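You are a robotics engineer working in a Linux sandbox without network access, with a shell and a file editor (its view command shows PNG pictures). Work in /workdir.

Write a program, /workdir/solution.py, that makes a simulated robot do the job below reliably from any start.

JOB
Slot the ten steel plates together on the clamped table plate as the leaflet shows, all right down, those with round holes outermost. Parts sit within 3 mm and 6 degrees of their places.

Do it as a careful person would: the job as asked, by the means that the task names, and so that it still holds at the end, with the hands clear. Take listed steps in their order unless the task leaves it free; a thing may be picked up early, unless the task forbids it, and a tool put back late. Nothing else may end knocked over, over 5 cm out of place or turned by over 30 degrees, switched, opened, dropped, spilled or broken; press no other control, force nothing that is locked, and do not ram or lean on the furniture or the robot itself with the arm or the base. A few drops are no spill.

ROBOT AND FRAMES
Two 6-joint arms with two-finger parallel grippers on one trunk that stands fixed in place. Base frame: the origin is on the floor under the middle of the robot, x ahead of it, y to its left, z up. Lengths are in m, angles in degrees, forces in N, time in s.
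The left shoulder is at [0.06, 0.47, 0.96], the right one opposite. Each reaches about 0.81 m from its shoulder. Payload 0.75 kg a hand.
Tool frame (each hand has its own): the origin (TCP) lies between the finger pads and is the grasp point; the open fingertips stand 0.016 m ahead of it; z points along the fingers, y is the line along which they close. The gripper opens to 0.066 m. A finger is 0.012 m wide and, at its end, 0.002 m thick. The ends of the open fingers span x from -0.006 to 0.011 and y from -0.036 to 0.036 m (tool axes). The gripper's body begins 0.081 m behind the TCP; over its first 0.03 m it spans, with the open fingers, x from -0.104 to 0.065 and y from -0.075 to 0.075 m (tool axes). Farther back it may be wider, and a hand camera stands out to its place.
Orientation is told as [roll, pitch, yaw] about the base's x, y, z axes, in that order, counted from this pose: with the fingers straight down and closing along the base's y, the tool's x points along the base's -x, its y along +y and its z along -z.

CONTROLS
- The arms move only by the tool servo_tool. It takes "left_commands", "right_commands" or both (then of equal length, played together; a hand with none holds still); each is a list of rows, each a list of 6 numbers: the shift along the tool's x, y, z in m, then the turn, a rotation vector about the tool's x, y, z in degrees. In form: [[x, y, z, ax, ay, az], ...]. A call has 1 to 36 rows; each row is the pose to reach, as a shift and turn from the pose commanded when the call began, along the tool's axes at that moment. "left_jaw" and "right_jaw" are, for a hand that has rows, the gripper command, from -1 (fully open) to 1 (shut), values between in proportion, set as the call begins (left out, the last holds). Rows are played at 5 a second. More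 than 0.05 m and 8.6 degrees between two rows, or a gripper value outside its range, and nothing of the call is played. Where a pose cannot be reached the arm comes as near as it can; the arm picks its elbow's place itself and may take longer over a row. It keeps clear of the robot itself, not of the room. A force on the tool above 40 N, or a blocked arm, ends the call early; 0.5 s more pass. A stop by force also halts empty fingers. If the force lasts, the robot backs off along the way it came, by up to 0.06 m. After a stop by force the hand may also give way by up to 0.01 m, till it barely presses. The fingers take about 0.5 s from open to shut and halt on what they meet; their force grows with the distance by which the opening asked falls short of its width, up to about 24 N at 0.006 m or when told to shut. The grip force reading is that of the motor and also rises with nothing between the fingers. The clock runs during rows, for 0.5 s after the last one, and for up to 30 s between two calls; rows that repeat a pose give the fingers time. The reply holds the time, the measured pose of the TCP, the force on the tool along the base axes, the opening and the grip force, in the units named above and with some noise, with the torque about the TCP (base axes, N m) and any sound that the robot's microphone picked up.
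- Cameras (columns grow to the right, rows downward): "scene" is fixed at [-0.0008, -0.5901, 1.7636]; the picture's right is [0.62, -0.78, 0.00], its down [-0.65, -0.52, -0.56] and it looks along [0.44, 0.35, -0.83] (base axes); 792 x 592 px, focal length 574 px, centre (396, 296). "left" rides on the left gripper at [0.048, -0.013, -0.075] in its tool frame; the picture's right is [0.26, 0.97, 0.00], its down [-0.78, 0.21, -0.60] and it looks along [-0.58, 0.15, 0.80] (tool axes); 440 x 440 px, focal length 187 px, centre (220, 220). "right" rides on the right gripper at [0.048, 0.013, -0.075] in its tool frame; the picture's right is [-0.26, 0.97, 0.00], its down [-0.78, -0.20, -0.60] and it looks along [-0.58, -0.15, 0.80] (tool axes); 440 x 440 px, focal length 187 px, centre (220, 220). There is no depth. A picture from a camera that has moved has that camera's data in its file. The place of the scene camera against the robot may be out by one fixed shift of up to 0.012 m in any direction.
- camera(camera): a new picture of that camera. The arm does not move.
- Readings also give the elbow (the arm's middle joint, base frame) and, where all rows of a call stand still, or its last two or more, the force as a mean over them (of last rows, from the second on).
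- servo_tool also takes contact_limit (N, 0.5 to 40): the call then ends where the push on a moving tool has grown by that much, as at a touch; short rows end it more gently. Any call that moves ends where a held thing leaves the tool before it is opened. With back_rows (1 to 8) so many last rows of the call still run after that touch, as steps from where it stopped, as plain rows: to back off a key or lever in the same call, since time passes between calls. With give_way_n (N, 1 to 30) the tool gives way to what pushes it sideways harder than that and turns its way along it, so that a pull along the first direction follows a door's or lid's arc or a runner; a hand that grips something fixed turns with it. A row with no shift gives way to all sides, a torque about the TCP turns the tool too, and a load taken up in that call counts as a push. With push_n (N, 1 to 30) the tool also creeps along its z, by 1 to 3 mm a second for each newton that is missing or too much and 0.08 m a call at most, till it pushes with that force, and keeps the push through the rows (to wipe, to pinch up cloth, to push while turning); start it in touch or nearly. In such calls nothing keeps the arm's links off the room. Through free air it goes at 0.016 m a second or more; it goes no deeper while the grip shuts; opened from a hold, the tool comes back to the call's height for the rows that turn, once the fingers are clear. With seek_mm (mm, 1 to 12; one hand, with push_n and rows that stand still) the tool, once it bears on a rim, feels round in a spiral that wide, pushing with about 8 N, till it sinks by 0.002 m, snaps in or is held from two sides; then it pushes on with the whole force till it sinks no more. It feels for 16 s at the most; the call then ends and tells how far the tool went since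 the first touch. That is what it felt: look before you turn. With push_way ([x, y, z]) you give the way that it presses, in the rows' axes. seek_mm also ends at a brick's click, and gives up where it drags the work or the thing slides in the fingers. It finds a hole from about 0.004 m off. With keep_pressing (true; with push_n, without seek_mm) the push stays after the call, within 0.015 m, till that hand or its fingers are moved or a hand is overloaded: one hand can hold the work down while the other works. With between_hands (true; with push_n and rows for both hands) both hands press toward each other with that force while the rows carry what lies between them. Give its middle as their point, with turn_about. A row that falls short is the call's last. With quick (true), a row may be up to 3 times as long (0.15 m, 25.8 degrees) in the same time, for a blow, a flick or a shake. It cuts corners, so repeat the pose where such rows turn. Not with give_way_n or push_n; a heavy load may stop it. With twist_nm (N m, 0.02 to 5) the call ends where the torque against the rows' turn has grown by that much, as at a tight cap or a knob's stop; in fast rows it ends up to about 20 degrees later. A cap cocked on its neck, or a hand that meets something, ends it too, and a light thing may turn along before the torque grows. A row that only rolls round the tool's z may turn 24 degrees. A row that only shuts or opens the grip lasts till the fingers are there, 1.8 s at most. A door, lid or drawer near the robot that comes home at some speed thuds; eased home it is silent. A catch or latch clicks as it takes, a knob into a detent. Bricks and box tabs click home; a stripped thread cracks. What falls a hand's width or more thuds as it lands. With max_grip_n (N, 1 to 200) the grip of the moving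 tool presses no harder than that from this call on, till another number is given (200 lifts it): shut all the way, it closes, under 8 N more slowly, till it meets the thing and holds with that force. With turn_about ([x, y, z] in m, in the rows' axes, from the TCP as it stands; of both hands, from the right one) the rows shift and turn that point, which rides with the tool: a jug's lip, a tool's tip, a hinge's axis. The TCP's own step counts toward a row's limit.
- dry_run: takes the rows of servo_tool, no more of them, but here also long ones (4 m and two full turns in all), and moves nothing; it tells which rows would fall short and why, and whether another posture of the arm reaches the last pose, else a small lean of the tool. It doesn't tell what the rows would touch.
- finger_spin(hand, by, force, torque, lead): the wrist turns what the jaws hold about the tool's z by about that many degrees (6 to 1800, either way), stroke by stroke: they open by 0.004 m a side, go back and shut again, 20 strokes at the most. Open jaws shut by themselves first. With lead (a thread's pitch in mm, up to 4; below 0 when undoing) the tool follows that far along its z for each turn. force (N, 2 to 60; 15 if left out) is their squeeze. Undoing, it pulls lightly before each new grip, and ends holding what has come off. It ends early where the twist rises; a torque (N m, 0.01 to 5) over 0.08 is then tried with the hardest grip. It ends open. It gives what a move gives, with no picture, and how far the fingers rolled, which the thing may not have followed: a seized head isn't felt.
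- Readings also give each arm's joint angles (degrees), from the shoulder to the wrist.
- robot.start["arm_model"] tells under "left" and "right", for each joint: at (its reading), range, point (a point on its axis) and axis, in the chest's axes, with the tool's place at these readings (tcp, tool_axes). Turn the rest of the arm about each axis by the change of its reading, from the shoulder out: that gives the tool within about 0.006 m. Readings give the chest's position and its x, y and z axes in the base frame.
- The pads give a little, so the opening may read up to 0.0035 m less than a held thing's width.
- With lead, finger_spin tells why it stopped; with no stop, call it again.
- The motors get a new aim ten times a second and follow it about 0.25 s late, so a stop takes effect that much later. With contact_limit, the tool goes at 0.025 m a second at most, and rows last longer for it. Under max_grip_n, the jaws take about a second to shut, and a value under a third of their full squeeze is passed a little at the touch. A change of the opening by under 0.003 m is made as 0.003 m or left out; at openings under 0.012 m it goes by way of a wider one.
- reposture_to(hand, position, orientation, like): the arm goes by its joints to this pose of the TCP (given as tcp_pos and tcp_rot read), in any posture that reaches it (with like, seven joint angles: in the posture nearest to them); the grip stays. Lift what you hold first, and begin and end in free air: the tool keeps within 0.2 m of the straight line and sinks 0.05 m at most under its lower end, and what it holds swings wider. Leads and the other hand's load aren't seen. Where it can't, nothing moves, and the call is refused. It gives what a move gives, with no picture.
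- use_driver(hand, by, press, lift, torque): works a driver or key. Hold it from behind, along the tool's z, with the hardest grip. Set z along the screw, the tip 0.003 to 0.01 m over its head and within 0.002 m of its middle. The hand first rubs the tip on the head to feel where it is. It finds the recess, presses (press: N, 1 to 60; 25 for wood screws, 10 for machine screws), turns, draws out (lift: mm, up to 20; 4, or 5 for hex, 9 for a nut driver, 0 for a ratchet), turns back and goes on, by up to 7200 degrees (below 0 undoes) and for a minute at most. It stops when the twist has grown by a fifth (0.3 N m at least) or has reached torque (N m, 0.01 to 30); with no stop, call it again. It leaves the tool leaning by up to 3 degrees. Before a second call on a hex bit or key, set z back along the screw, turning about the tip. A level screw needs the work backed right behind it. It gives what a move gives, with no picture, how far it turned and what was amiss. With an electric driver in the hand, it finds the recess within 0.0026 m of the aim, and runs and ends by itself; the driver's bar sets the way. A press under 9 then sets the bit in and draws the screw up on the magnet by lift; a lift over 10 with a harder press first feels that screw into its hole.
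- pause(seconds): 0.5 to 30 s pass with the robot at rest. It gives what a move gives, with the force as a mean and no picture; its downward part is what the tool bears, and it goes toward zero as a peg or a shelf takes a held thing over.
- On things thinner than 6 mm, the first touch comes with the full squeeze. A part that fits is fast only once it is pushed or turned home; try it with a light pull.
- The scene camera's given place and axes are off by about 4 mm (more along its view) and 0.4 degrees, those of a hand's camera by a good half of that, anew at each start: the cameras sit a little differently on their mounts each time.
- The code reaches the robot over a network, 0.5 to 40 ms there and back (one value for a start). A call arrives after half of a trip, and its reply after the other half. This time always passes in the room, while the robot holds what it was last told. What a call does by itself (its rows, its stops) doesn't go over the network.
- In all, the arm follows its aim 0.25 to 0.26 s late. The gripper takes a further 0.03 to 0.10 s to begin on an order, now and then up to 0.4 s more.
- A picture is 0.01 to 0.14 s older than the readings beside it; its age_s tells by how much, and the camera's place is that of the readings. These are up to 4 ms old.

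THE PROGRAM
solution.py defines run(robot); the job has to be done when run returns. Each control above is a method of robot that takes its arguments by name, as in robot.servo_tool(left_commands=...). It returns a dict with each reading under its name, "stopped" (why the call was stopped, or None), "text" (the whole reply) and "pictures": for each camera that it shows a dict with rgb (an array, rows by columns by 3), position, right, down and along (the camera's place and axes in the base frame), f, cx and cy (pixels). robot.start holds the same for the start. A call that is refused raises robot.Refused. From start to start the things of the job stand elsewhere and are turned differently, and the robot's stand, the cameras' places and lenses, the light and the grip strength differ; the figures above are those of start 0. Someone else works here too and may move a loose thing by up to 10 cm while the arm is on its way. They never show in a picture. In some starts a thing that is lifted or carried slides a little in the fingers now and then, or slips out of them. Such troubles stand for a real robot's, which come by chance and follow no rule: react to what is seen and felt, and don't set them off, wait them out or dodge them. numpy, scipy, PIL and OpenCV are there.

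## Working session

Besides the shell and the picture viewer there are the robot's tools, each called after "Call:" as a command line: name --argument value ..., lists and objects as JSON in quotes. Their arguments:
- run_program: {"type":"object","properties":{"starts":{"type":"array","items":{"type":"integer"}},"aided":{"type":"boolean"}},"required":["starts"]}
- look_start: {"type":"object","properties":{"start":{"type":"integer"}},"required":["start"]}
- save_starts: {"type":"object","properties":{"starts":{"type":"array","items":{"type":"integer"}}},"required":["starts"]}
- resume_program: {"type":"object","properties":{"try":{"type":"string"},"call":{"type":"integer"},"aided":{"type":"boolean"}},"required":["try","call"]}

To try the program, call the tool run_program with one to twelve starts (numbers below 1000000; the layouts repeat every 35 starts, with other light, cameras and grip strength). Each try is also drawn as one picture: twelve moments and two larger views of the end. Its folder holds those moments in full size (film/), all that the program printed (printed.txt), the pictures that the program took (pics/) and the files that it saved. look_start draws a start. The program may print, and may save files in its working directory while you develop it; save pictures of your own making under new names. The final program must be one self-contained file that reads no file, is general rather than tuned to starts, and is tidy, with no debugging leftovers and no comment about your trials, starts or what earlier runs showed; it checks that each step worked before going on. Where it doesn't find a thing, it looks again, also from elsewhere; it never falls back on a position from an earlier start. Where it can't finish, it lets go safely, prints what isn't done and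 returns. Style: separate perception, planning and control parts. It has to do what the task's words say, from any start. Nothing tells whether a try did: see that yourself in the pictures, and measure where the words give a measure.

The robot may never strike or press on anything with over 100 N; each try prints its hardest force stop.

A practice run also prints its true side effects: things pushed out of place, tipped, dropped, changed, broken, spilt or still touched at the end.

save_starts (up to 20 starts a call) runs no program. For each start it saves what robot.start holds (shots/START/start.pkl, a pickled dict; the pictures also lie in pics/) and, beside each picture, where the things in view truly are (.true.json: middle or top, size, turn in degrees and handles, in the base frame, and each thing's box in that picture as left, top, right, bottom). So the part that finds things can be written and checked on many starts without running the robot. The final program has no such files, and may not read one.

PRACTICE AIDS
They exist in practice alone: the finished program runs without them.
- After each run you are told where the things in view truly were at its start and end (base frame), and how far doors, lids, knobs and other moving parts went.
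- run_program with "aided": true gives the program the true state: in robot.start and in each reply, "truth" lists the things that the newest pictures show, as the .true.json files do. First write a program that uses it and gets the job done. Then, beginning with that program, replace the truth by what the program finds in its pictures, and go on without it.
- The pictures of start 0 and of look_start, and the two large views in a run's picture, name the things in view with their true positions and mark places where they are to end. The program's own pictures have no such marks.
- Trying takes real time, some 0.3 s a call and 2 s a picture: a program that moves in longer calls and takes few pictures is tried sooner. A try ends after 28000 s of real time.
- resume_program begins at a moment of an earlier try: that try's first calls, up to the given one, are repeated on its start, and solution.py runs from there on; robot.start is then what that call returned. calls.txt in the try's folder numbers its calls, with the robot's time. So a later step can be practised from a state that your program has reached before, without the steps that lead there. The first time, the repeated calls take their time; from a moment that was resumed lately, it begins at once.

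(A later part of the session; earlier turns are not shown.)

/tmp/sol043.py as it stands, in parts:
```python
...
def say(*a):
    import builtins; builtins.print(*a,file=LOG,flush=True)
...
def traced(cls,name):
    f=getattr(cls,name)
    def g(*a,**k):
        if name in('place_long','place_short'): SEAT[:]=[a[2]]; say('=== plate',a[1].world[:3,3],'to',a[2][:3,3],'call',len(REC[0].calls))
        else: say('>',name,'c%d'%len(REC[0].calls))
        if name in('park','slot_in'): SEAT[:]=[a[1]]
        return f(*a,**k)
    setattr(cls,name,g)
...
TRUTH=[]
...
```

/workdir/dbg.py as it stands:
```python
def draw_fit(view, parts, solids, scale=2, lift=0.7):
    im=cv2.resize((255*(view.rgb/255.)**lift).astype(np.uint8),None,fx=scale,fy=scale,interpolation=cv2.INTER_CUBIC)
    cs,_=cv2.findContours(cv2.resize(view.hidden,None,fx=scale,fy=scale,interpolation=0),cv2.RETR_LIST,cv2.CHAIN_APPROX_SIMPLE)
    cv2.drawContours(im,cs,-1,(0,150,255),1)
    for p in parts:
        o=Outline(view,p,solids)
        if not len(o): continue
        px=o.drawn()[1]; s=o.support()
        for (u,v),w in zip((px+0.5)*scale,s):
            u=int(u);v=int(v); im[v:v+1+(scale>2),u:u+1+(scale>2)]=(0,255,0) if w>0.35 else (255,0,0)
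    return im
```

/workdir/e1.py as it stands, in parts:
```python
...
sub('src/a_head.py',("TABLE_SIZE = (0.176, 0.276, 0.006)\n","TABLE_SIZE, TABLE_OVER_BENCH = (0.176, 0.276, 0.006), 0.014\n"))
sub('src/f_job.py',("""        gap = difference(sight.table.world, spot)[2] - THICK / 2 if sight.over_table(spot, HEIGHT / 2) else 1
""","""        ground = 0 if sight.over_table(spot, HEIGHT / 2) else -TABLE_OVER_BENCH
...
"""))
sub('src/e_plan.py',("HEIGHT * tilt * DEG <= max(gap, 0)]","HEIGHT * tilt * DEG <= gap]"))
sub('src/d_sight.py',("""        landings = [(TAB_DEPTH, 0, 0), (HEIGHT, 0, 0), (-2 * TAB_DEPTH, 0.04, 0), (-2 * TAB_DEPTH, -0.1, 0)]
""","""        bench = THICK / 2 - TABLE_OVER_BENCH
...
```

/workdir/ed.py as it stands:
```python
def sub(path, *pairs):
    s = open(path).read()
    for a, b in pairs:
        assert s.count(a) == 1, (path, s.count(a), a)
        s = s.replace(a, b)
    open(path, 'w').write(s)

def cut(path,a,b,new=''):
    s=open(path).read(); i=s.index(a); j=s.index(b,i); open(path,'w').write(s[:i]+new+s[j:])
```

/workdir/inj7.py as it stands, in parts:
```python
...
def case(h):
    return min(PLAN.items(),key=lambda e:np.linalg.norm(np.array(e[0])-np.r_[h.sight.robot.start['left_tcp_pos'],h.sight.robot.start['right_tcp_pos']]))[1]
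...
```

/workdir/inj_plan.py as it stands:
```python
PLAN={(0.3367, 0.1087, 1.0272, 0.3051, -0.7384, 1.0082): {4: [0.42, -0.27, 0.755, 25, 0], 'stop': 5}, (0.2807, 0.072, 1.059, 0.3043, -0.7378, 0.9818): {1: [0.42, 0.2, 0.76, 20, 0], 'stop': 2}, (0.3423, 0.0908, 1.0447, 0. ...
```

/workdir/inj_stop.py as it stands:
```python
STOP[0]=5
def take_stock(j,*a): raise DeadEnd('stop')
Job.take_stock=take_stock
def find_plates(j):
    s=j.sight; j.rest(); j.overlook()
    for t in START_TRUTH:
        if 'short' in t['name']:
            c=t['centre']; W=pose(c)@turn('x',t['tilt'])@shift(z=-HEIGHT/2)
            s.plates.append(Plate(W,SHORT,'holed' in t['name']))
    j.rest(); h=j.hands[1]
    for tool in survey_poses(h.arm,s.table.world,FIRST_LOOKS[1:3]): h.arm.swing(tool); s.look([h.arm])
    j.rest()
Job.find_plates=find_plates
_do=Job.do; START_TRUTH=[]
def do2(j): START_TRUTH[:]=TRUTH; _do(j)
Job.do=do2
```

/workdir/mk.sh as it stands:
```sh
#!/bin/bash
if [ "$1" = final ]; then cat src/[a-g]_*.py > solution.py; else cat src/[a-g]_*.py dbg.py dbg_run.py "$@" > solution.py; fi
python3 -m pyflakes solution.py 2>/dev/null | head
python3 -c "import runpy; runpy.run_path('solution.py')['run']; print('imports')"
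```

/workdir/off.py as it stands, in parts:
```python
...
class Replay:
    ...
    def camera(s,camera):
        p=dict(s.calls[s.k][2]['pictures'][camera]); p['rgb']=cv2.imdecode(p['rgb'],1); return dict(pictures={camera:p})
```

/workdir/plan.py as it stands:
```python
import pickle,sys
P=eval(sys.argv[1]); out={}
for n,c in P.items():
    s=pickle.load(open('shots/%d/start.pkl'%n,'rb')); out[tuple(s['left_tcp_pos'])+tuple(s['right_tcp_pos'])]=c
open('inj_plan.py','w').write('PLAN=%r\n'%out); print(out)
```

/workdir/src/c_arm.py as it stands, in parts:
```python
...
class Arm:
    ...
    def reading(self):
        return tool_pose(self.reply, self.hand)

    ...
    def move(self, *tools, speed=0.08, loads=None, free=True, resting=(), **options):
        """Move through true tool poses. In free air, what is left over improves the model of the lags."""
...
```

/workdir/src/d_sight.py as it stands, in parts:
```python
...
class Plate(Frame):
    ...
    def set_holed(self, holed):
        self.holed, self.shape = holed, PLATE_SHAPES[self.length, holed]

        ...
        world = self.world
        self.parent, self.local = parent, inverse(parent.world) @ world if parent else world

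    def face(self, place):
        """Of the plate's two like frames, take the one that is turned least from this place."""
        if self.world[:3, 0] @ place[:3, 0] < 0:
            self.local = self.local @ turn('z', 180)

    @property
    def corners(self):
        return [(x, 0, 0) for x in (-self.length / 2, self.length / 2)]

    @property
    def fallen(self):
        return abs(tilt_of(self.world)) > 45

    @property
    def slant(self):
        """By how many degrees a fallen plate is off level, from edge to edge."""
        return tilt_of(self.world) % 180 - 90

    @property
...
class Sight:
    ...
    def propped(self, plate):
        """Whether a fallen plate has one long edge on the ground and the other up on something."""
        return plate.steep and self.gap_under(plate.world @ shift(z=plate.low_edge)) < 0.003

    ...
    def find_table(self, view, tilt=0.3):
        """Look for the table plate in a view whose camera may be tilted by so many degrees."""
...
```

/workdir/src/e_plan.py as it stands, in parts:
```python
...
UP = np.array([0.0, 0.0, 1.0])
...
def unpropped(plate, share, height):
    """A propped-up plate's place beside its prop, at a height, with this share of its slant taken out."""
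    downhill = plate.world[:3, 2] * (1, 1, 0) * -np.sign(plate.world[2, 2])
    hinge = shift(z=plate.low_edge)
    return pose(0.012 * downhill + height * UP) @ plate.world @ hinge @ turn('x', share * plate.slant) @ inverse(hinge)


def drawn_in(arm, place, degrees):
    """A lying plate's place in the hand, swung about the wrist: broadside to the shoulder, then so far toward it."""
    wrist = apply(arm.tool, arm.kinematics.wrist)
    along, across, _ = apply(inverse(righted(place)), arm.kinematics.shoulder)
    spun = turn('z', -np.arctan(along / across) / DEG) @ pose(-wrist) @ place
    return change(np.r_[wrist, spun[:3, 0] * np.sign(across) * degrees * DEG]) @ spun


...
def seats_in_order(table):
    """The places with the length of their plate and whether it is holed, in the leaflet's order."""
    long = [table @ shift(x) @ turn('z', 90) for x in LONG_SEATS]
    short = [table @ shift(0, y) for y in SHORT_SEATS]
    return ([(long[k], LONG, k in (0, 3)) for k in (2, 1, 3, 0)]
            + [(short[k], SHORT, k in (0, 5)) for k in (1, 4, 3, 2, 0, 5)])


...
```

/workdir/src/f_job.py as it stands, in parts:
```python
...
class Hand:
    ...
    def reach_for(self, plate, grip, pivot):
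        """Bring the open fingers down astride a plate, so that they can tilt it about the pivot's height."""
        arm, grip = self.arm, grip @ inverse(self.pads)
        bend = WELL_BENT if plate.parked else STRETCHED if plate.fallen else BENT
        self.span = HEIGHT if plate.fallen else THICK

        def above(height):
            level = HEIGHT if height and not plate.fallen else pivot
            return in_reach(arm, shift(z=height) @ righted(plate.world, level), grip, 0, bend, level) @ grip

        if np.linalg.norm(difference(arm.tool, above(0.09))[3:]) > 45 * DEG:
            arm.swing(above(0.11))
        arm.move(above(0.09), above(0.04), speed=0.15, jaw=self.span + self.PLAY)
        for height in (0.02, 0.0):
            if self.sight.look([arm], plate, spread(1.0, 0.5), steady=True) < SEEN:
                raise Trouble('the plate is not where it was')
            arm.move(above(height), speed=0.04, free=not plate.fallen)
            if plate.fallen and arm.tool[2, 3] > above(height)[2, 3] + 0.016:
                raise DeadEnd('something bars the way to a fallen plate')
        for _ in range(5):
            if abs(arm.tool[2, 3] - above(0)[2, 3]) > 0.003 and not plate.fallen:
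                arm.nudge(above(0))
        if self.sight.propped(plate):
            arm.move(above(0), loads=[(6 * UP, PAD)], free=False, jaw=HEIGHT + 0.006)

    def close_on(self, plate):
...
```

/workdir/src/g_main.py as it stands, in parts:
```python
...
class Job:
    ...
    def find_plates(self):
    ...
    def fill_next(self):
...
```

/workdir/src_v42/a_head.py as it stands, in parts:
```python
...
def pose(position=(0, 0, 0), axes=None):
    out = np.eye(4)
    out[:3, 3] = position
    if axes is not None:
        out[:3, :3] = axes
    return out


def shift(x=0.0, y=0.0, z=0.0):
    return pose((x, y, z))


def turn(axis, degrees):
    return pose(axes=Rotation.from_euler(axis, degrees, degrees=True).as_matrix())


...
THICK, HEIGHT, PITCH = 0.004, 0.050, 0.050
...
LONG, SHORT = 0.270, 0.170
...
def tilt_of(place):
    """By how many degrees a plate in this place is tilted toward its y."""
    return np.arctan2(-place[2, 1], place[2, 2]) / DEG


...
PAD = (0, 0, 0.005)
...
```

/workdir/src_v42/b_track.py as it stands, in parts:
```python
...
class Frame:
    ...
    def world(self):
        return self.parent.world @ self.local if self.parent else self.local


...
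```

Call:
resume_program --try "058_start229" --call 262 --aided true

```text
start 229: the program ran to its end; ended at 548 s after 60 calls; force stops 0; side effects: slot short is still touched; picture: runs/071_start229/film.png
truly, at the start (base frame, m): long holed plate middle [0.606, 0.31, 0.77], turned -90.0 degrees; long plain rib middle [0.502, 0.31, 0.77], turned -90.0 degrees; long plain rib middle [0.658, 0.31, 0.77], turned -90.0 degrees; long holed plate middle [0.554, 0.31, 0.77], turned -90.0 degrees; short holed plate middle [0.58, -0.277, 0.773], turned 0.0 degrees; short plain rib middle [0.58, -0.185, 0.773], turned 0.0 degrees; short plain rib middle [0.58, -0.231, 0.773], turned 0.0 degrees; short plain rib middle [0.58, -0.323, 0.773], turned 0.0 degrees; short plain rib middle [0.58, -0.415, 0.773], turned 0.0 degrees; short holed plate middle [0.58, -0.369, 0.773], turned 0.0 degrees; silver nozzle middle [0.45, 0.82, 0.897], turned -90.0 degrees; red tray middle [0.48, 0.67, 0.752], turned -90.0 degrees; burnt insulator middle [0.43, 0.93, 0.746], turned -90.0 degrees; green tray middle [0.6, -0.625, 0.757], turned -90.0 degrees
truly, at the end (base frame, m): long holed plate middle [0.655, 0.005, 0.776], turned -90.0 degrees; long plain rib middle [0.555, 0.006, 0.776], turned -90.0 degrees; long plain rib middle [0.605, 0.005, 0.776], turned -90.0 degrees; long holed plate middle [0.505, 0.006, 0.776], turned -90.0 degrees; short holed plate middle [0.58, -0.277, 0.773], turned 0.0 degrees; short plain rib middle [0.58, -0.185, 0.773], turned 0.0 degrees; short plain rib middle [0.58, -0.231, 0.773], turned 0.0 degrees; short plain rib middle [0.58, -0.323, 0.773], turned 0.0 degrees; short plain rib middle [0.51, -0.007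, 0.925], turned -180.0 degrees; short holed plate middle [0.58, -0.369, 0.773], turned 0.0 degrees; table top leaflet middle [0.807, 0.076, 0.873], turned -93.0 degrees
SystemError('handed over')
```

Call:
resume_program --try "058_start229" --call 262 --aided true

```text
start 229: the program ran to its end; ended at 523 s after 53 calls; force stops 0; side effects: none; picture: runs/072_start229/film.png
truly, at the start (base frame, m): long holed plate middle [0.606, 0.31, 0.77], turned -90.0 degrees; long plain rib middle [0.502, 0.31, 0.77], turned -90.0 degrees; long plain rib middle [0.658, 0.31, 0.77], turned -90.0 degrees; long holed plate middle [0.554, 0.31, 0.77], turned -90.0 degrees; short holed plate middle [0.58, -0.277, 0.773], turned 0.0 degrees; short plain rib middle [0.58, -0.185, 0.773], turned 0.0 degrees; short plain rib middle [0.58, -0.231, 0.773], turned 0.0 degrees; short plain rib middle [0.58, -0.323, 0.773], turned 0.0 degrees; short plain rib middle [0.58, -0.415, 0.773], turned 0.0 degrees; short holed plate middle [0.58, -0.369, 0.773], turned 0.0 degrees; silver nozzle middle [0.45, 0.82, 0.897], turned -90.0 degrees; red tray middle [0.48, 0.67, 0.752], turned -90.0 degrees; burnt insulator middle [0.43, 0.93, 0.746], turned -90.0 degrees; green tray middle [0.6, -0.625, 0.757], turned -90.0 degrees
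truly, at the end (base frame, m): long holed plate middle [0.655, 0.005, 0.776], turned -90.0 degrees; long plain rib middle [0.555, 0.006, 0.776], turned -90.0 degrees; long plain rib middle [0.605, 0.005, 0.776], turned -90.0 degrees; long holed plate middle [0.505, 0.006, 0.776], turned -90.0 degrees; short holed plate middle [0.58, -0.277, 0.773], turned 0.0 degrees; short plain rib middle [0.58, -0.185, 0.773], turned 0.0 degrees; short plain rib middle [0.58, -0.231, 0.773], turned 0.0 degrees; short plain rib middle [0.58, -0.323, 0.773], turned 0.0 degrees; short plain rib middle [0.583, -0.452, 0.75], turned 0.0 degrees; short holed plate middle [0.58, -0.369, 0.773], turned 0.0 degrees; red tray middle [0.48, 0.67, 0.752], turned -90.0 degrees
Looking again, since the right arm was stopped: stopped in row 4 (right hand): the held thing left the tool; the commanded pose is now the measured one
Giving up, since stop
Not done: 6 plates are not slotted in, and 0 are not right down.
```

```bash
cd /workdir && for r in 071 072; do grep -o "^> [a-z_]*\|^PRINT.\{60\}\|STOPPED\|tilt [0-9.]*/[0-9]*" runs/${r}_start229/log.txt | tr '\n' ' '; echo; done
```

```text
> lay_flat > reach_for tilt 113.8/114 tilt 113.6/114 > close_on > let_go > withdraw tilt 89.2/90 > pick_up > reach_for tilt 89.2/90 tilt 89.2/90 > close_on > carry > offer > turn_over tilt 1.5/1 tilt 0.3/1 tilt 0.2/1 > reach_for tilt 0.3/1 tilt 0.6/1 > close_on 
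> lay_flat > reach_for tilt 113.9/114 tilt 113.6/114 > close_on STOPPED > let_go > withdraw tilt 114.2/115 > lay_flat > reach_for tilt 114.1/115 tilt 114.1/115 > close_on STOPPED > let_go > withdraw tilt 114.4/115 > pick_up > reach_for tilt 114.3/115 tilt 114.3/115 > close_on > carry STOPPED PRINT Looking again, since the right arm was stopped: stopped in  > let_go > retreat > retreat PRINT Not done: 6 plates are not slotted in, and 0 are not right  
```

```bash
cd /workdir && python3 - <<'E'
from ed import *
sub('src/d_sight.py', ('''    @property
    def upright(self):''','''    @property
    def downhill(self):
        return self.world[:3, 2] * (1, 1, 0) * (1 if self.low_edge else -1)

    @property
    def upright(self):'''))
cut('src/e_plan.py','    downhill = plate.world','\n\ndef drawn_in','''    lowered = plate.world @ shift(z=plate.low_edge) @ turn('x', share * plate.slant) @ shift(z=-plate.low_edge)
    return pose(0.012 * plate.downhill + height * UP) @ lowered
''')
sub('src/f_job.py',('''            arm.move(above(0), loads=[(6 * UP, PAD)], free=False, jaw=HEIGHT + 0.006)
''','''            self.scoop(plate, above(0))

    def scoop(self, plate, tool):
        """Slide a fingertip along the ground against a propped-up plate's low edge, which may sit in a crack."""
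        self.arm.move(tool, loads=[(6 * UP, PAD)], free=False, jaw=HEIGHT + 0.006)
        self.arm.move(pose(-0.006 * plate.downhill) @ tool, speed=0.02, free=False)
'''))
E
cat > inj_stop2.py <<'E'
def offer(h,place): raise SystemError('picked up')
Hand.offer=offer
traced(Hand,'lay_flat')
_co=Hand.close_on
def co(h,p):
    _co(h,p); h.sight.robot.camera(camera='right'); say('TRUE',[(t['centre'],t['tilt'],t['foot_top_z']) for t in TRUTH if 'short' in t['name'] and t['centre'][1]<-0.4],h.arm.reading[:3,3]*1000,h.arm.width)
Hand.close_on=co
E
./mk.sh inj_resume.py inj_stop.py inj_stop2.py
```

```text
imports
```

Call:
resume_program --try "058_start229" --call 262 --aided true

```text
start 229: the program ran to its end; ended at 503 s after 42 calls; force stops 0; side effects: slot short is still touched; picture: runs/073_start229/film.png
truly, at the start (base frame, m): long holed plate middle [0.606, 0.31, 0.77], turned -90.0 degrees; long plain rib middle [0.502, 0.31, 0.77], turned -90.0 degrees; long plain rib middle [0.658, 0.31, 0.77], turned -90.0 degrees; long holed plate middle [0.554, 0.31, 0.77], turned -90.0 degrees; short holed plate middle [0.58, -0.277, 0.773], turned 0.0 degrees; short plain rib middle [0.58, -0.185, 0.773], turned 0.0 degrees; short plain rib middle [0.58, -0.231, 0.773], turned 0.0 degrees; short plain rib middle [0.58, -0.323, 0.773], turned 0.0 degrees; short plain rib middle [0.58, -0.415, 0.773], turned 0.0 degrees; short holed plate middle [0.58, -0.369, 0.773], turned 0.0 degrees; silver nozzle middle [0.45, 0.82, 0.897], turned -90.0 degrees; red tray middle [0.48, 0.67, 0.752], turned -90.0 degrees; burnt insulator middle [0.43, 0.93, 0.746], turned -90.0 degrees; green tray middle [0.6, -0.625, 0.757], turned -90.0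 degrees
truly, at the end (base frame, m): long holed plate middle [0.655, 0.005, 0.776], turned -90.0 degrees; long plain rib middle [0.555, 0.006, 0.776], turned -90.0 degrees; long plain rib middle [0.605, 0.005, 0.776], turned -90.0 degrees; long holed plate middle [0.505, 0.006, 0.776], turned -90.0 degrees; short holed plate middle [0.58, -0.277, 0.773], turned 0.0 degrees; short plain rib middle [0.58, -0.185, 0.773], turned 0.0 degrees; short plain rib middle [0.58, -0.231, 0.773], turned 0.0 degrees; short plain rib middle [0.58, -0.323, 0.773], turned 0.0 degrees; short plain rib middle [0.47, -0.214, 0.988], turned 1.0 degrees; short holed plate middle [0.58, -0.369, 0.773], turned 0.0 degrees; red tray middle [0.48, 0.67, 0.752], turned -90.0 degrees
SystemError('picked up')
```

```bash
cd /workdir && for r in 073; do grep -o "^> [a-z_]*\|^PRINT.\{60\}\|STOPPED\|tilt [0-9.]*/[0-9]*\|TRUE.*" runs/${r}_start229/log.txt | tr '\n' ' '; echo; grep -B3 -m1 close_on runs/${r}_start229/log.txt; done
```

```text
> lay_flat > reach_for tilt 113.9/114 tilt 113.6/114 > close_on TRUE [([0.582, -0.452, 0.751], 115, [0.739, 0.763])] [ 582.4 -452.1  758.7] 0.049 > let_go > withdraw tilt 89.6/90 > pick_up > reach_for tilt 89.6/90 tilt 89.5/90 > close_on TRUE [([0.583, -0.464, 0.742], 90, [0.74, 0.744])] [ 582.9 -463.3  756.8] 0.0496 > carry 
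   go r [ 3.9  4.4  7.   0.1 -1.   0.4] q [-1. 51. 68.  9. 65. -5.] F [-1.9, 2.4, 7.1] w 0.0652
   go r [ 2.   1.8  4.3 -0.2 -0.2  0.5] q [-1. 51. 68.  9. 65. -6.] F [11.6, 1.5, 13.5] w 0.0553
   go r [ 2.3 -3.4  4.2 -0.3 -0.3 -0.4] q [-1. 51. 68.  9. 64. -5.] F [7.6, -1.9, 16.5] w 0.0557
> close_on c21
```

Call:
resume_program --try "058_start229" --call 262 --aided true

```text
start 229: the program ran to its end; ended at 501 s after 42 calls; force stops 0; side effects: slot short is still touched; picture: runs/074_start229/film.png
truly, at the start (base frame, m): long holed plate middle [0.606, 0.31, 0.77], turned -90.0 degrees; long plain rib middle [0.502, 0.31, 0.77], turned -90.0 degrees; long plain rib middle [0.658, 0.31, 0.77], turned -90.0 degrees; long holed plate middle [0.554, 0.31, 0.77], turned -90.0 degrees; short holed plate middle [0.58, -0.277, 0.773], turned 0.0 degrees; short plain rib middle [0.58, -0.185, 0.773], turned 0.0 degrees; short plain rib middle [0.58, -0.231, 0.773], turned 0.0 degrees; short plain rib middle [0.58, -0.323, 0.773], turned 0.0 degrees; short plain rib middle [0.58, -0.415, 0.773], turned 0.0 degrees; short holed plate middle [0.58, -0.369, 0.773], turned 0.0 degrees; silver nozzle middle [0.45, 0.82, 0.897], turned -90.0 degrees; red tray middle [0.48, 0.67, 0.752], turned -90.0 degrees; burnt insulator middle [0.43, 0.93, 0.746], turned -90.0 degrees; green tray middle [0.6, -0.625, 0.757], turned -90.0 degrees
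truly, at the end (base frame, m): long holed plate middle [0.655, 0.005, 0.776], turned -90.0 degrees; long plain rib middle [0.555, 0.006, 0.776], turned -90.0 degrees; long plain rib middle [0.605, 0.005, 0.776], turned -90.0 degrees; long holed plate middle [0.505, 0.006, 0.776], turned -90.0 degrees; short holed plate middle [0.58, -0.277, 0.773], turned 0.0 degrees; short plain rib middle [0.58, -0.185, 0.773], turned 0.0 degrees; short plain rib middle [0.58, -0.231, 0.773], turned 0.0 degrees; short plain rib middle [0.58, -0.323, 0.773], turned 0.0 degrees; short plain rib middle [0.47, -0.215, 0.988], turned 1.0 degrees; short holed plate middle [0.58, -0.369, 0.773], turned 0.0 degrees; red tray middle [0.48, 0.67, 0.752], turned -90.0 degrees
SystemError('picked up')
```

Call:
resume_program --try "058_start229" --call 262 --aided true

```text
start 229: the program ran to its end; ended at 503 s after 42 calls; force stops 0; side effects: slot short is still touched; picture: runs/075_start229/film.png
truly, at the start (base frame, m): long holed plate middle [0.606, 0.31, 0.77], turned -90.0 degrees; long plain rib middle [0.502, 0.31, 0.77], turned -90.0 degrees; long plain rib middle [0.658, 0.31, 0.77], turned -90.0 degrees; long holed plate middle [0.554, 0.31, 0.77], turned -90.0 degrees; short holed plate middle [0.58, -0.277, 0.773], turned 0.0 degrees; short plain rib middle [0.58, -0.185, 0.773], turned 0.0 degrees; short plain rib middle [0.58, -0.231, 0.773], turned 0.0 degrees; short plain rib middle [0.58, -0.323, 0.773], turned 0.0 degrees; short plain rib middle [0.58, -0.415, 0.773], turned 0.0 degrees; short holed plate middle [0.58, -0.369, 0.773], turned 0.0 degrees; silver nozzle middle [0.45, 0.82, 0.897], turned -90.0 degrees; red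 tray middle [0.48, 0.67, 0.752], turned -90.0 degrees; burnt insulator middle [0.43, 0.93, 0.746], turned -90.0 degrees; green tray middle [0.6, -0.625, 0.757], turned -90.0 degrees
truly, at the end (base frame, m): long holed plate middle [0.655, 0.005, 0.776], turned -90.0 degrees; long plain rib middle [0.555, 0.006, 0.776], turned -90.0 degrees; long plain rib middle [0.605, 0.005, 0.776], turned -90.0 degrees; long holed plate middle [0.505, 0.006, 0.776], turned -90.0 degrees; short holed plate middle [0.58, -0.277, 0.773], turned 0.0 degrees; short plain rib middle [0.58, -0.185, 0.773], turned 0.0 degrees; short plain rib middle [0.58, -0.231, 0.773], turned 0.0 degrees; short plain rib middle [0.58, -0.323, 0.773], turned 0.0 degrees; short plain rib middle [0.47, -0.215, 0.987], turned 2.0 degrees; short holed plate middle [0.58, -0.369, 0.773], turned 0.0 degrees; red tray middle [0.48, 0.67, 0.752], turned -90.0 degrees
SystemError('picked up')
```

```bash
cd /workdir && for r in 074 075; do grep -o "^> [a-z_]*\|^PRINT.\{60\}\|STOPPED\|tilt [0-9.]*/[0-9]*\|TRUE.*" runs/${r}_start229/log.txt | tr '\n' ' '; echo; grep -B1 -m1 close_on runs/${r}_start229/log.txt; done
```

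```text
> lay_flat > reach_for tilt 113.9/114 tilt 113.7/114 > close_on TRUE [([0.583, -0.452, 0.751], 114, [0.739, 0.763])] [ 580.5 -452.2  759. ] 0.049 > let_go > withdraw tilt 89.7/90 > pick_up > reach_for tilt 89.6/90 tilt 89.5/90 > close_on TRUE [([0.583, -0.465, 0.742], 90, [0.74, 0.744])] [ 582.  -463.8  756.6] 0.0496 > carry 
   go r [-0.  -3.8  3.9 -0.3  0.  -0.3] q [-1. 51. 68.  9. 65. -5.] F [1.8, -2.8, 18.8] w 0.056
> close_on c21
> lay_flat > reach_for tilt 113.9/114 tilt 113.7/114 > close_on TRUE [([0.583, -0.452, 0.751], 114, [0.739, 0.763])] [ 582.2 -452.2  759.3] 0.049 > let_go > withdraw tilt 89.3/90 > pick_up > reach_for tilt 89.3/90 tilt 89.2/90 > close_on TRUE [([0.582, -0.466, 0.742], 91, [0.74, 0.744])] [ 582.1 -465.2  756.7] 0.0496 > carry 
   go r [ 2.  -4.5  4.2 -0.4  0.  -0.5] q [-1. 51. 68.  9. 65. -5.] F [6.0, -2.8, 16.9] w 0.0562
> close_on c21
```

```bash
cd /workdir && cat > inj8.py <<'E'
traced(Hand,'lay_flat'); traced(Hand,'scoop')
def take_over(h): raise SystemError('handed over')
Hand.take_over=take_over
_next=Job.next_plate; FIRST=[]
def next_plate(j,length,holed):
    if FIRST:
        p=max([p for p in j.sight.loose if p.length==length],key=lambda p:(p.fallen and p.likely,p.fallen))
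        say('NEXT',p.world[:3,3],tilt_of(p.world),p.likely,j.sight.propped(p))
        if not p.fallen: raise SystemError('none fallen')
        p.set_holed(FIRST[0]); return p
    at=case(j.hands[0])['at']; p=min(j.sight.loose,key=lambda p:np.linalg.norm(p.world[:2,3]-at)); FIRST.append(p.holed); return p
Job.next_plate=next_plate
def do(j):
    j.find_table(); j.find_plates()
    L=LONG if case(j.hands[0])['at'][1]>0 else SHORT
    j.seats=[s for s in seats_in_order(j.sight.table.world) if s[1]==L]
    j.fill_next()
Job.do=do
E
python3 plan.py "{2:{0:1,'stop':1,'at':(0.58,-0.415)},7:{0:1,'stop':1,'at':(0.58,-0.415)},13:{0:1,'stop':1,'at':(0.58,-0.415)},5:{0:-1,'stop':1,'at':(0.58,-0.185)},9:{0:1,'stop':1,'at':(0.502,0.31)},22:{0:1,'stop':1,'at':(0.502,0.31)}}" >/dev/null; ./mk.sh inj_plan.py inj7.py inj8.py
```

```text
imports
```

Call:
run_program --starts '[2,7,13,5,9,22]' --aided true

```text
start 2: the program ran to its end; ended at 248 s after 67 calls; force stops 0; side effects: none; picture: runs/076_start2/film.png
truly, at the start (base frame, m): long holed plate middle [0.606, 0.31, 0.77], turned -90.0 degrees; long plain rib middle [0.502, 0.31, 0.77], turned -90.0 degrees; long plain rib middle [0.658, 0.31, 0.77], turned -90.0 degrees; long holed plate middle [0.554, 0.31, 0.77], turned -90.0 degrees; short holed plate middle [0.58, -0.277, 0.773], turned 0.0 degrees; short plain rib middle [0.58, -0.185, 0.773], turned 0.0 degrees; short plain rib middle [0.58, -0.231, 0.773], turned 0.0 degrees; short plain rib middle [0.58, -0.323, 0.773], turned 0.0 degrees; short plain rib middle [0.58, -0.415, 0.773], turned 0.0 degrees; short holed plate middle [0.58, -0.369, 0.773], turned 0.0 degrees
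truly, at the end (base frame, m): long holed plate middle [0.606, 0.31, 0.77], turned -90.0 degrees; long plain rib middle [0.502, 0.31, 0.77], turned -90.0 degrees; long plain rib middle [0.658, 0.31, 0.77], turned -90.0 degrees; long holed plate middle [0.554, 0.31, 0.77], turned -90.0 degrees; short holed plate middle [0.58, -0.277, 0.773], turned 0.0 degrees; short plain rib middle [0.58, -0.185, 0.773], turned 0.0 degrees; short plain rib middle [0.58, -0.231, 0.773], turned 0.0 degrees; short plain rib middle [0.58, -0.323, 0.773], turned 0.0 degrees; short plain rib middle [0.579, -0.415, 0.773], turned 0.0 degrees; short holed plate middle [0.58, -0.369, 0.773], turned 0.0 degrees
Looking again, since injected drop
SystemError('none fallen')

start 7: the program ran to its end; ended at 276 s after 75 calls; force stops 0; side effects: none; picture: runs/076_start7/film.png
truly, at the start (base frame, m): long holed plate middle [0.606, 0.31, 0.77], turned -90.0 degrees; long plain rib middle [0.502, 0.31, 0.77], turned -90.0 degrees; long plain rib middle [0.658, 0.31, 0.77], turned -90.0 degrees; long holed plate middle [0.554, 0.31, 0.77], turned -90.0 degrees; short holed plate middle [0.58, -0.277, 0.773], turned 0.0 degrees; short plain rib middle [0.58, -0.185, 0.773], turned 0.0 degrees; short plain rib middle [0.58, -0.231, 0.773], turned 0.0 degrees; short plain rib middle [0.58, -0.323, 0.773], turned 0.0 degrees; short plain rib middle [0.58, -0.415, 0.773], turned 0.0 degrees; short holed plate middle [0.58, -0.369, 0.773], turned 0.0 degrees
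truly, at the end (base frame, m): long holed plate middle [0.606, 0.31, 0.77], turned -90.0 degrees; long plain rib middle [0.502, 0.31, 0.77], turned -90.0 degrees; long plain rib middle [0.658, 0.31, 0.77], turned -90.0 degrees; long holed plate middle [0.554, 0.31, 0.77], turned -90.0 degrees; short holed plate middle [0.58, -0.277, 0.773], turned 0.0 degrees; short plain rib middle [0.58, -0.185, 0.773], turned 0.0 degrees; short plain rib middle [0.58, -0.231, 0.773], turned 0.0 degrees; short plain rib middle [0.58, -0.323, 0.773], turned 0.0 degrees; short plain rib middle [0.584, -0.461, 0.742], turned -4.0 degrees; short holed plate middle [0.58, -0.369, 0.773], turned 0.0 degrees
Looking again, since injected drop
Giving up, since something bars the way to a fallen plate
Not done: 10 plates are not slotted in, and 0 are not right down.

start 13: the program ran to its end; ended at 1077 s after 266 calls; force stops 0; side effects: none; picture: runs/076_start13/film.png
truly, at the start (base frame, m): long holed plate middle [0.606, 0.31, 0.77], turned -90.0 degrees; long plain rib middle [0.502, 0.31, 0.77], turned -90.0 degrees; long plain rib middle [0.658, 0.31, 0.77], turned -90.0 degrees; long holed plate middle [0.554, 0.31, 0.77], turned -90.0 degrees; short holed plate middle [0.58, -0.277, 0.773], turned 0.0 degrees; short plain rib middle [0.58, -0.185, 0.773], turned 0.0 degrees; short plain rib middle [0.58, -0.231, 0.773], turned 0.0 degrees; short plain rib middle [0.58, -0.323, 0.773], turned 0.0 degrees; short plain rib middle [0.58, -0.415, 0.773], turned 0.0 degrees; short holed plate middle [0.58, -0.369, 0.773], turned 0.0 degrees
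truly, at the end (base frame, m): long holed plate middle [0.606, 0.31, 0.77], turned -90.0 degrees; long plain rib middle [0.502, 0.31, 0.77], turned -90.0 degrees; long plain rib middle [0.658, 0.31, 0.77], turned -90.0 degrees; long holed plate middle [0.554, 0.31, 0.77], turned -90.0 degrees; short holed plate middle [0.583, -0.28, 0.773], turned 0.0 degrees; short plain rib middle [0.58, -0.188, 0.773], turned 0.0 degrees; short plain rib middle [0.58, -0.231, 0.773], turned 0.0 degrees; short plain rib middle [0.58, -0.326, 0.773], turned 0.0 degrees; short plain rib middle [0.63, -0.191, 0.802], turned -124.0 degrees; short holed plate middle [0.58, -0.369, 0.773], turned 0.0 degrees
Looking again, since injected drop
Once more, since the plate is not seen in the right hand
Once more, since a place is out of the right arm's reach
Looking again, since a place is out of the right arm's reach
Looking again, since the plate is not where it was
Looking again, since the plate is not where it was
Looking again, since the plate is not where it was
Giving up, since the plate is not where it was
Not done: 10 plates are not slotted in, and 0 are not right down.

start 5: the program ran to its end; ended at 361 s after 103 calls; force stops 0; side effects: slot short is still touched; picture: runs/076_start5/film.png
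truly, at the start (base frame, m): long holed plate middle [0.606, 0.31, 0.77], turned -90.0 degrees; long plain rib middle [0.502, 0.31, 0.77], turned -90.0 degrees; long plain rib middle [0.658, 0.31, 0.77], turned -90.0 degrees; long holed plate middle [0.554, 0.31, 0.77], turned -90.0 degrees; short holed plate middle [0.58, -0.277, 0.773], turned 0.0 degrees; short plain rib middle [0.58, -0.185, 0.773], turned 0.0 degrees; short plain rib middle [0.58, -0.231, 0.773], turned 0.0 degrees; short plain rib middle [0.58, -0.323, 0.773], turned 0.0 degrees; short plain rib middle [0.58, -0.415, 0.773], turned 0.0 degrees; short holed plate middle [0.58, -0.369, 0.773], turned 0.0 degrees; green tray middle [0.6, -0.625, 0.757], turned -90.0 degrees
truly, at the end (base frame, m): long holed plate middle [0.606, 0.31, 0.77], turned -90.0 degrees; long plain rib middle [0.502, 0.31, 0.77], turned -90.0 degrees; long plain rib middle [0.658, 0.31, 0.77], turned -90.0 degrees; long holed plate middle [0.554, 0.31, 0.77], turned -90.0 degrees; short holed plate middle [0.58, -0.277, 0.773], turned 0.0 degrees; short plain rib middle [0.51, 0.009, 0.921], turned -1.0 degrees; short plain rib middle [0.58, -0.231, 0.773], turned 0.0 degrees; short plain rib middle [0.58, -0.323, 0.773], turned 0.0 degrees; short plain rib middle [0.58, -0.415, 0.773], turned 0.0 degrees; short holed plate middle [0.58, -0.369, 0.773], turned 0.0 degrees; table top leaflet middle [0.806, 0.036, 0.873], turned -98.0 degrees
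Looking again, since injected drop
SystemError('handed over')

start 9: the program ran to its end; ended at 339 s after 102 calls; force stops 0; side effects: slot long is still touched; picture: runs/076_start9/film.png
truly, at the start (base frame, m): long holed plate middle [0.606, 0.31, 0.77], turned -90.0 degrees; long plain rib middle [0.502, 0.31, 0.77], turned -90.0 degrees; long plain rib middle [0.658, 0.31, 0.77], turned -90.0 degrees; long holed plate middle [0.554, 0.31, 0.77], turned -90.0 degrees; short holed plate middle [0.58, -0.277, 0.773], turned 0.0 degrees; short plain rib middle [0.58, -0.185, 0.773], turned 0.0 degrees; short plain rib middle [0.58, -0.231, 0.773], turned 0.0 degrees; short plain rib middle [0.58, -0.323, 0.773], turned 0.0 degrees; short plain rib middle [0.58, -0.415, 0.773], turned 0.0 degrees; short holed plate middle [0.58, -0.369, 0.773], turned 0.0 degrees; green tray middle [0.6, -0.625, 0.757], turned -90.0 degrees
truly, at the end (base frame, m): long holed plate middle [0.606, 0.31, 0.77], turned -90.0 degrees; long plain rib middle [0.522, 0.012, 0.913], turned 89.0 degrees; long plain rib middle [0.658, 0.31, 0.77], turned -90.0 degrees; long holed plate middle [0.554, 0.31, 0.77], turned -90.0 degrees; short holed plate middle [0.58, -0.277, 0.773], turned 0.0 degrees; short plain rib middle [0.58, -0.185, 0.773], turned 0.0 degrees; short plain rib middle [0.58, -0.231, 0.773], turned 0.0 degrees; short plain rib middle [0.58, -0.323, 0.773], turned 0.0 degrees; short plain rib middle [0.58, -0.415, 0.773], turned 0.0 degrees; short holed plate middle [0.58, -0.369, 0.773], turned 0.0 degrees; table top leaflet middle [0.813, -0.042, 0.873], turned -93.0 degrees
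Looking again, since injected drop
SystemError('handed over')

start 22: the program ran to its end; ended at 564 s after 180 calls; force stops 1, the hardest at 40 N; side effects: slot long is still touched; picture: runs/076_start22/film.png
truly, at the start (base frame, m): long holed plate middle [0.606, 0.31, 0.77], turned -90.0 degrees; long plain rib middle [0.502, 0.31, 0.77], turned -90.0 degrees; long plain rib middle [0.658, 0.31, 0.77], turned -90.0 degrees; long holed plate middle [0.554, 0.31, 0.77], turned -90.0 degrees; short holed plate middle [0.58, -0.277, 0.773], turned 0.0 degrees; short plain rib middle [0.58, -0.185, 0.773], turned 0.0 degrees; short plain rib middle [0.58, -0.231, 0.773], turned 0.0 degrees; short plain rib middle [0.58, -0.323, 0.773], turned 0.0 degrees; short plain rib middle [0.58, -0.415, 0.773], turned 0.0 degrees; short holed plate middle [0.58, -0.369, 0.773], turned 0.0 degrees
truly, at the end (base frame, m): long holed plate middle [0.606, 0.31, 0.77], turned -90.0 degrees; long plain rib middle [0.52, 0.022, 0.913], turned 90.0 degrees; long plain rib middle [0.658, 0.31, 0.77], turned -90.0 degrees; long holed plate middle [0.554, 0.31, 0.77], turned -90.0 degrees; short holed plate middle [0.58, -0.277, 0.773], turned 0.0 degrees; short plain rib middle [0.58, -0.185, 0.773], turned 0.0 degrees; short plain rib middle [0.58, -0.231, 0.773], turned 0.0 degrees; short plain rib middle [0.58, -0.323, 0.773], turned 0.0 degrees; short plain rib middle [0.58, -0.415, 0.773], turned 0.0 degrees; short holed plate middle [0.58, -0.369, 0.773], turned 0.0 degrees; table top leaflet middle [0.808, 0.088, 0.873], turned -95.0 degrees
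Looking again, since injected drop
Looking again, since the left hand did not get hold of the plate
Looking again, since the left arm was stopped: stopped in row 1 (left hand): the force on the tool passed its limit at 40 N (the readings are from after the stop); the commanded pose is now the measured one
SystemError('handed over')
```

```bash
cd /workdir; for d in runs/076_*; do echo $d; sed -n '/INJECT/,$p' $d/log.txt | grep -o "^> [a-z_]*\|^PRINT.\{1,70\}\|STOPPED\|tilt [0-9.]*/[0-9]*\|NEXT.*\|SURVEY [A-Za-z]*" | tr '\n' ' '; echo; done
```

```text
runs/076_start13
PRINT Looking again, since injected drop > take_stock > retreat > retreat > find_plates SURVEY False SURVEY True > straighten > retreat > retreat NEXT [ 0.57 -0.43  0.74] -90.94112911442252 True False > pick_up > reach_for tilt 90.9/90 tilt 90.9/90 > close_on > carry > offer > turn_over tilt 1.5/1 PRINT Once more, since the plate is not seen in the right hand > offer > turn_over PRINT Once more, since a place is out of the right arm's reach > offer > turn_over PRINT Looking again, since a place is out of the right arm's reach > take_stock > put_back > lay_back > turn_over > let_go > withdraw > retreat > retreat > find_plates SURVEY False SURVEY False SURVEY False SURVEY True > straighten > retreat > retreat NEXT [ 0.49 -0.48  0.73] -100.37881521187899 True False > pick_up > reach_for PRINT Looking again, since the plate is not where it was > take_stock > retreat > retreat > find_plates SURVEY False SURVEY True > straighten > retreat > retreat NEXT [ 0.5  -0.51  0.74] 78.34633755605115 True False > pick_up > reach_for tilt 78.4/0 PRINT Looking again, since the plate is not where it was > take_stock > retreat > retreat > find_plates SURVEY True SURVEY True > straighten > retreat > retreat NEXT [ 0.5  -0.51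  0.74] 77.7333048132169 True False > pick_up > reach_for tilt 77.8/0 tilt 78.0/0 PRINT Looking again, since the plate is not where it was > take_stock > retreat > retreat > find_plates SURVEY True SURVEY True > straighten > retreat > retreat NEXT [ 0.56 -0.51  0.74] 76.68351521008017 True False > pick_up > reach_for PRINT Giving up, since the plate is not where it was > retreat > retreat PRINT Not done: 10 plates are not slotted in, and 0 are not right down. 
runs/076_start2
PRINT Looking again, since injected drop > take_stock > retreat > retreat > find_plates SURVEY True SURVEY True > straighten > retreat > retreat NEXT [ 0.58 -0.33  0.74] -0.06618011872960292 True False PRINT SystemError('none fallen') 
runs/076_start22
PRINT Looking again, since injected drop > take_stock > retreat > retreat > find_plates SURVEY False SURVEY True > straighten > retreat > retreat NEXT [0.48 0.31 0.73] 90.08846911797515 True False > pick_up > reach_for tilt 90.1/90 tilt 90.1/90 > close_on PRINT Looking again, since the left hand did not get hold of the plate > take_stock > retreat > retreat > find_plates SURVEY True SURVEY True > straighten > retreat > retreat NEXT [0.47 0.31 0.73] 90.10199398276684 True False > pick_up > reach_for tilt 90.1/90 tilt 90.1/90 > close_on STOPPED PRINT Looking again, since the left arm was stopped: stopped in row 1 (left > take_stock > retreat > retreat > find_plates SURVEY True SURVEY True > straighten > retreat > retreat NEXT [0.47 0.31 0.73] 90.02417127185352 True False > pick_up > reach_for tilt 90.0/90 tilt 90.0/90 > close_on > carry > offer > turn_over tilt 1.4/2 tilt 0.4/0 tilt 0.3/0 > reach_for tilt 0.2/0 tilt 0.1/0 > close_on PRINT SystemError('handed over') 
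runs/076_start5
PRINT Looking again, since injected drop > take_stock > retreat > retreat > find_plates SURVEY False SURVEY True > straighten > retreat > retreat NEXT [ 0.58 -0.18  0.76] 98.07106213160404 True False > pick_up > reach_for tilt 97.9/98 tilt 97.6/98 > close_on > carry > offer > turn_over tilt 2.7/2 tilt 0.6/0 tilt 0.6/0 > reach_for tilt 0.7/0 tilt 0.7/0 > close_on PRINT SystemError('handed over') 
runs/076_start7
PRINT Looking again, since injected drop > take_stock > retreat > retreat > find_plates SURVEY False SURVEY True > straighten > retreat > retreat NEXT [ 0.58 -0.44  0.74] -87.51102022535335 True False > pick_up > reach_for tilt 87.6/90 tilt 87.7/90 PRINT Giving up, since something bars the way to a fallen plate > retreat > retreat PRINT Not done: 10 plates are not slotted in, and 0 are not right down. 
runs/076_start9
PRINT Looking again, since injected drop > take_stock > retreat > retreat > find_plates SURVEY False SURVEY True > straighten > retreat > retreat NEXT [0.48 0.31 0.74] 90.35628260513245 True False > pick_up > reach_for tilt 90.2/90 tilt 90.2/90 > close_on > carry > offer > turn_over tilt 1.6/3 tilt 1.3/2 tilt 0.4/1 > reach_for tilt 0.3/1 tilt 0.6/1 > close_on PRINT SystemError('handed over') 
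```

```bash
cd /workdir && cp solution_v42_final.py solution.py; sed -n '/NEXT/,$p' runs/076_start7/log.txt | cut -c1-200 | head -20; echo; sed -n '/NEXT/,$p' runs/076_start13/log.txt | cut -c1-200 | head -52
```

```text
NEXT [ 0.58 -0.44  0.74] -87.51102022535335 True False
=== plate [ 0.58 -0.44  0.74] to [ 0.58 -0.08  0.75] call 68
> pick_up c68
> reach_for c68
   go r [-0.5  0.  -0.1  0.2 -0.1  0.3] q [ 0. 47. 67.  0. 68.  7.] F [3.9, 0.2, 3.6] w 0.066
#22 c70  r surprise [-0.4 -2.  -0.6 -0.  -0.3  0.1] sup 0.41
      plate moved [ 0.5 -0.3 -0.5 -0.1  0.  -0. ] sup [0.7] off [   4.5 -365.3  -10.8   -4.1 -122.5  127.8] ERR [-1.2  0.8  2.3] yaw 0.0 tilt 87.6/90
   go r [ 4.3 -2.5 15.  -0.4 -1.2 -0.3] q [ 1. 48. 67. -0. 67.  8.] F [-17.6, -0.4, 17.5] w 0.066
#23 c72  r surprise [-1.  -0.2  0.2  0.1 -0.1 -0. ] sup 0.54
      plate moved [-0.2  0.   0.1 -0.1  0.1 -0.1] sup [0.74] off [   4.7 -365.3  -10.8   -4.1 -122.5  127.6] ERR [-1.   0.7  2.2] yaw -0.1 tilt 87.7/90
   go r [10.7 -2.4 35.1 -0.4 -3.  -0.2] q [ 1. 48. 66. -1. 66.  8.] F [-22.2, -0.7, 31.0] w 0.066
PRINT Giving up, since something bars the way to a fallen plate
> retreat c73
> retreat c73
   go r [-0.6  0.1 -1.1  0.1 -0.   0.3] q [ 1. 41. 60. -0. 80.  8.] F [-1.8, 0.5, -5.3] w 0.066
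PRINT Not done: 10 plates are not slotted in, and 0 are not right down.
real time 615

NEXT [ 0.57 -0.43  0.74] -90.94112911442252 True False
=== plate [ 0.57 -0.43  0.74] to [ 0.57 -0.07  0.75] call 68
> pick_up c68
> reach_for c68
   go r [-1.1 -0.7 -0.   0.1  0.2 -0. ] q [ 4. 46. 71. -6. 62. -4.] F [-0.4, 0.0, 2.5] w 0.0659
#22 c70  r surprise [-4.3  7.1  1.1  0.6 -1.6 -1. ] sup 0.55
      plate moved [ 0.3  0.1  0.1  0.  -0.  -0.3] sup [0.64] off [   3.  -364.2   -7.9   -5.1  126.1 -124.2] ERR [-2.1 -0.1  3.7] yaw -0.6 tilt 90.9/90
   go r [ 1.8  3.5  4.8  0.2 -0.7  0.3] q [ 4. 49. 68. -7. 63. -5.] F [-13.6, 1.3, 6.4] w 0.0655
#23 c72  r surprise [-0.7 -0.  -0.4 -0.  -0.3 -0.2] sup 0.59
      plate moved [-0.1  0.1  0.3  0.  -0.  -0.1] sup [0.68] off [   3.2 -364.4   -8.    -5.2  126.1 -124.2] ERR [-1.9 -0.3  3.6] yaw -0.6 tilt 90.9/90
   go r [-0.4  3.5  6.9  0.  -0.4  0.4] q [ 4. 51. 68. -7. 62. -4.] F [-13.0, 0.3, 14.0] w 0.0659
> close_on c73
#24 c75 GLANCE [-0.  -1.6  0.2  0.1  0.  -0.2] sup 0.22
> carry c75
   go r [ 1.6 -1.1  2.1 -0.  -0.2  0.1] q [ 4. 48. 67. -7. 65. -5.] F [1.4, 0.0, -6.6] w 0.05
   go r [ 1.9  1.6  1.7 -0.  -0.4  0.1] q [ 5. 43. 65. -7. 72. -6.] F [-1.9, -0.1, -7.8] w 0.05
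   go r [ 1.1  0.7  3.  -0.1 -0.5  0.2] q [ 4. 42. 66. -7. 72. -6.] F [16.4, 1.9, -4.4] w 0.05
   go r [-0.8 -1.6 -1.9  0.   0.2  0.2] q [33. 29. 59. -6. 93. 22.] F [-12.5, -9.1, -7.7] w 0.05
> offer c79
#25 c80 GLANCE [-1.6  2.3 -0.4 -0.1  2.5  0.4] sup 0.66
> turn_over c80
   go r [ 0.3 -0.2 -1.9 -0.   0.3 -0.1] q [34. 30. 58. -6. 94. 23.] F [-12.5, -8.2, -8.2] w 0.05
   go r [-1.6  0.2 -1.4 -0.  -0.   0.2] q [ 30.  48.  64.  94.  65. 154.] F [-12.8, -7.5, -1.4] w 0.0496
   go r [ 0.4  0.   1.6  0.4 -0.4 -0.3] q [ 30.  55.  64.  98.  66. 145.] F [-4.6, -1.3, 0.7] w 0.0496
#26 c87  l surprise [-0.8  1.4 -1.3 -0.2  0.3  0.3] sup 0.63
      plate moved [27.8 -5.7 21.1 -1.1 -1.  -0.6] sup [0.33] off [-41.7  69.2 162.9  -0.7  -1.4  -0.9] ERR [-7.3  8.5  2.9] yaw -1.9 tilt 1.5/1
PRINT Once more, since the plate is not seen in the right hand
> offer c87
#27 c89 GLANCE [  5.3  24.4   0.3  -2.6   2.3 -59.6] sup 0.03
> turn_over c89
   go r [ 0.1  1.9  1.5  0.1 -0.6  0.2] q [  8.  29. 103.  87.  85. 132.] F [9.7, 2.3, -6.6] w 0.0496
PRINT Once more, since a place is out of the right arm's reach
> offer c93
#28 c94 GLANCE [ -4.6   3.7  -0.2   0.4  -0.5 -14.7] sup 0.14
> turn_over c94
   go r [ 90.6  56.5  47.   -9.8   0.8 -23.7] q [  11.   46.   73.  104.   93. -175.] F [10.9, 3.5, -7.5] w 0.0496
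PRINT Looking again, since a place is out of the right arm's reach
> take_stock c98
> put_back c98
> lay_back c98
> turn_over c98
   go r [213.1  38.8   4.2  -2.2   1.   -3.9] q [  12.   70.   41.  124.   81. -175.] F [15.2, 3.8, -9.7] w 0.0496
   go r [ 59.2 292.7 150.4  67.6  15.4  72.2] q [ 13.  71.  31. 105.  79. -56.] F [-16.9, -3.7, 0.7] w 0.0496
   go r [ 18.9 311.9 163.8  69.7  16.9  71.3] q [ 16.  63.  54. 109.  80. -70.] F [17.8, 5.0, -8.7] w 0.0496
   go r [ 44.7 248.4  61.5  38.8   7.9  43.9] q [  14.   56.   81.  119.   55. -115.] F [-1.9, 7.4, 6.3] w 0.0496
> let_go c109
> withdraw c110
   go r [-33.6 107.3 196.7  39.    6.7  39.6] q [ 21.  71.  22. 115.  80. -50.] F [-16.4, -6.8, 1.1] w 0.0633
> retreat c111
> retreat c111
#29 c116  l surprise [ 0.1 -0.  -0.4  0.  -0.2 -0.3] sup 0.63 r surprise [ 0.5 -0.4  0.2 -0.1  0.2  0. ] sup 0.37
   FAULT [ 0.57 -0.07  0.75] [ 0.  0. 16.  0.  0.  0.]
```

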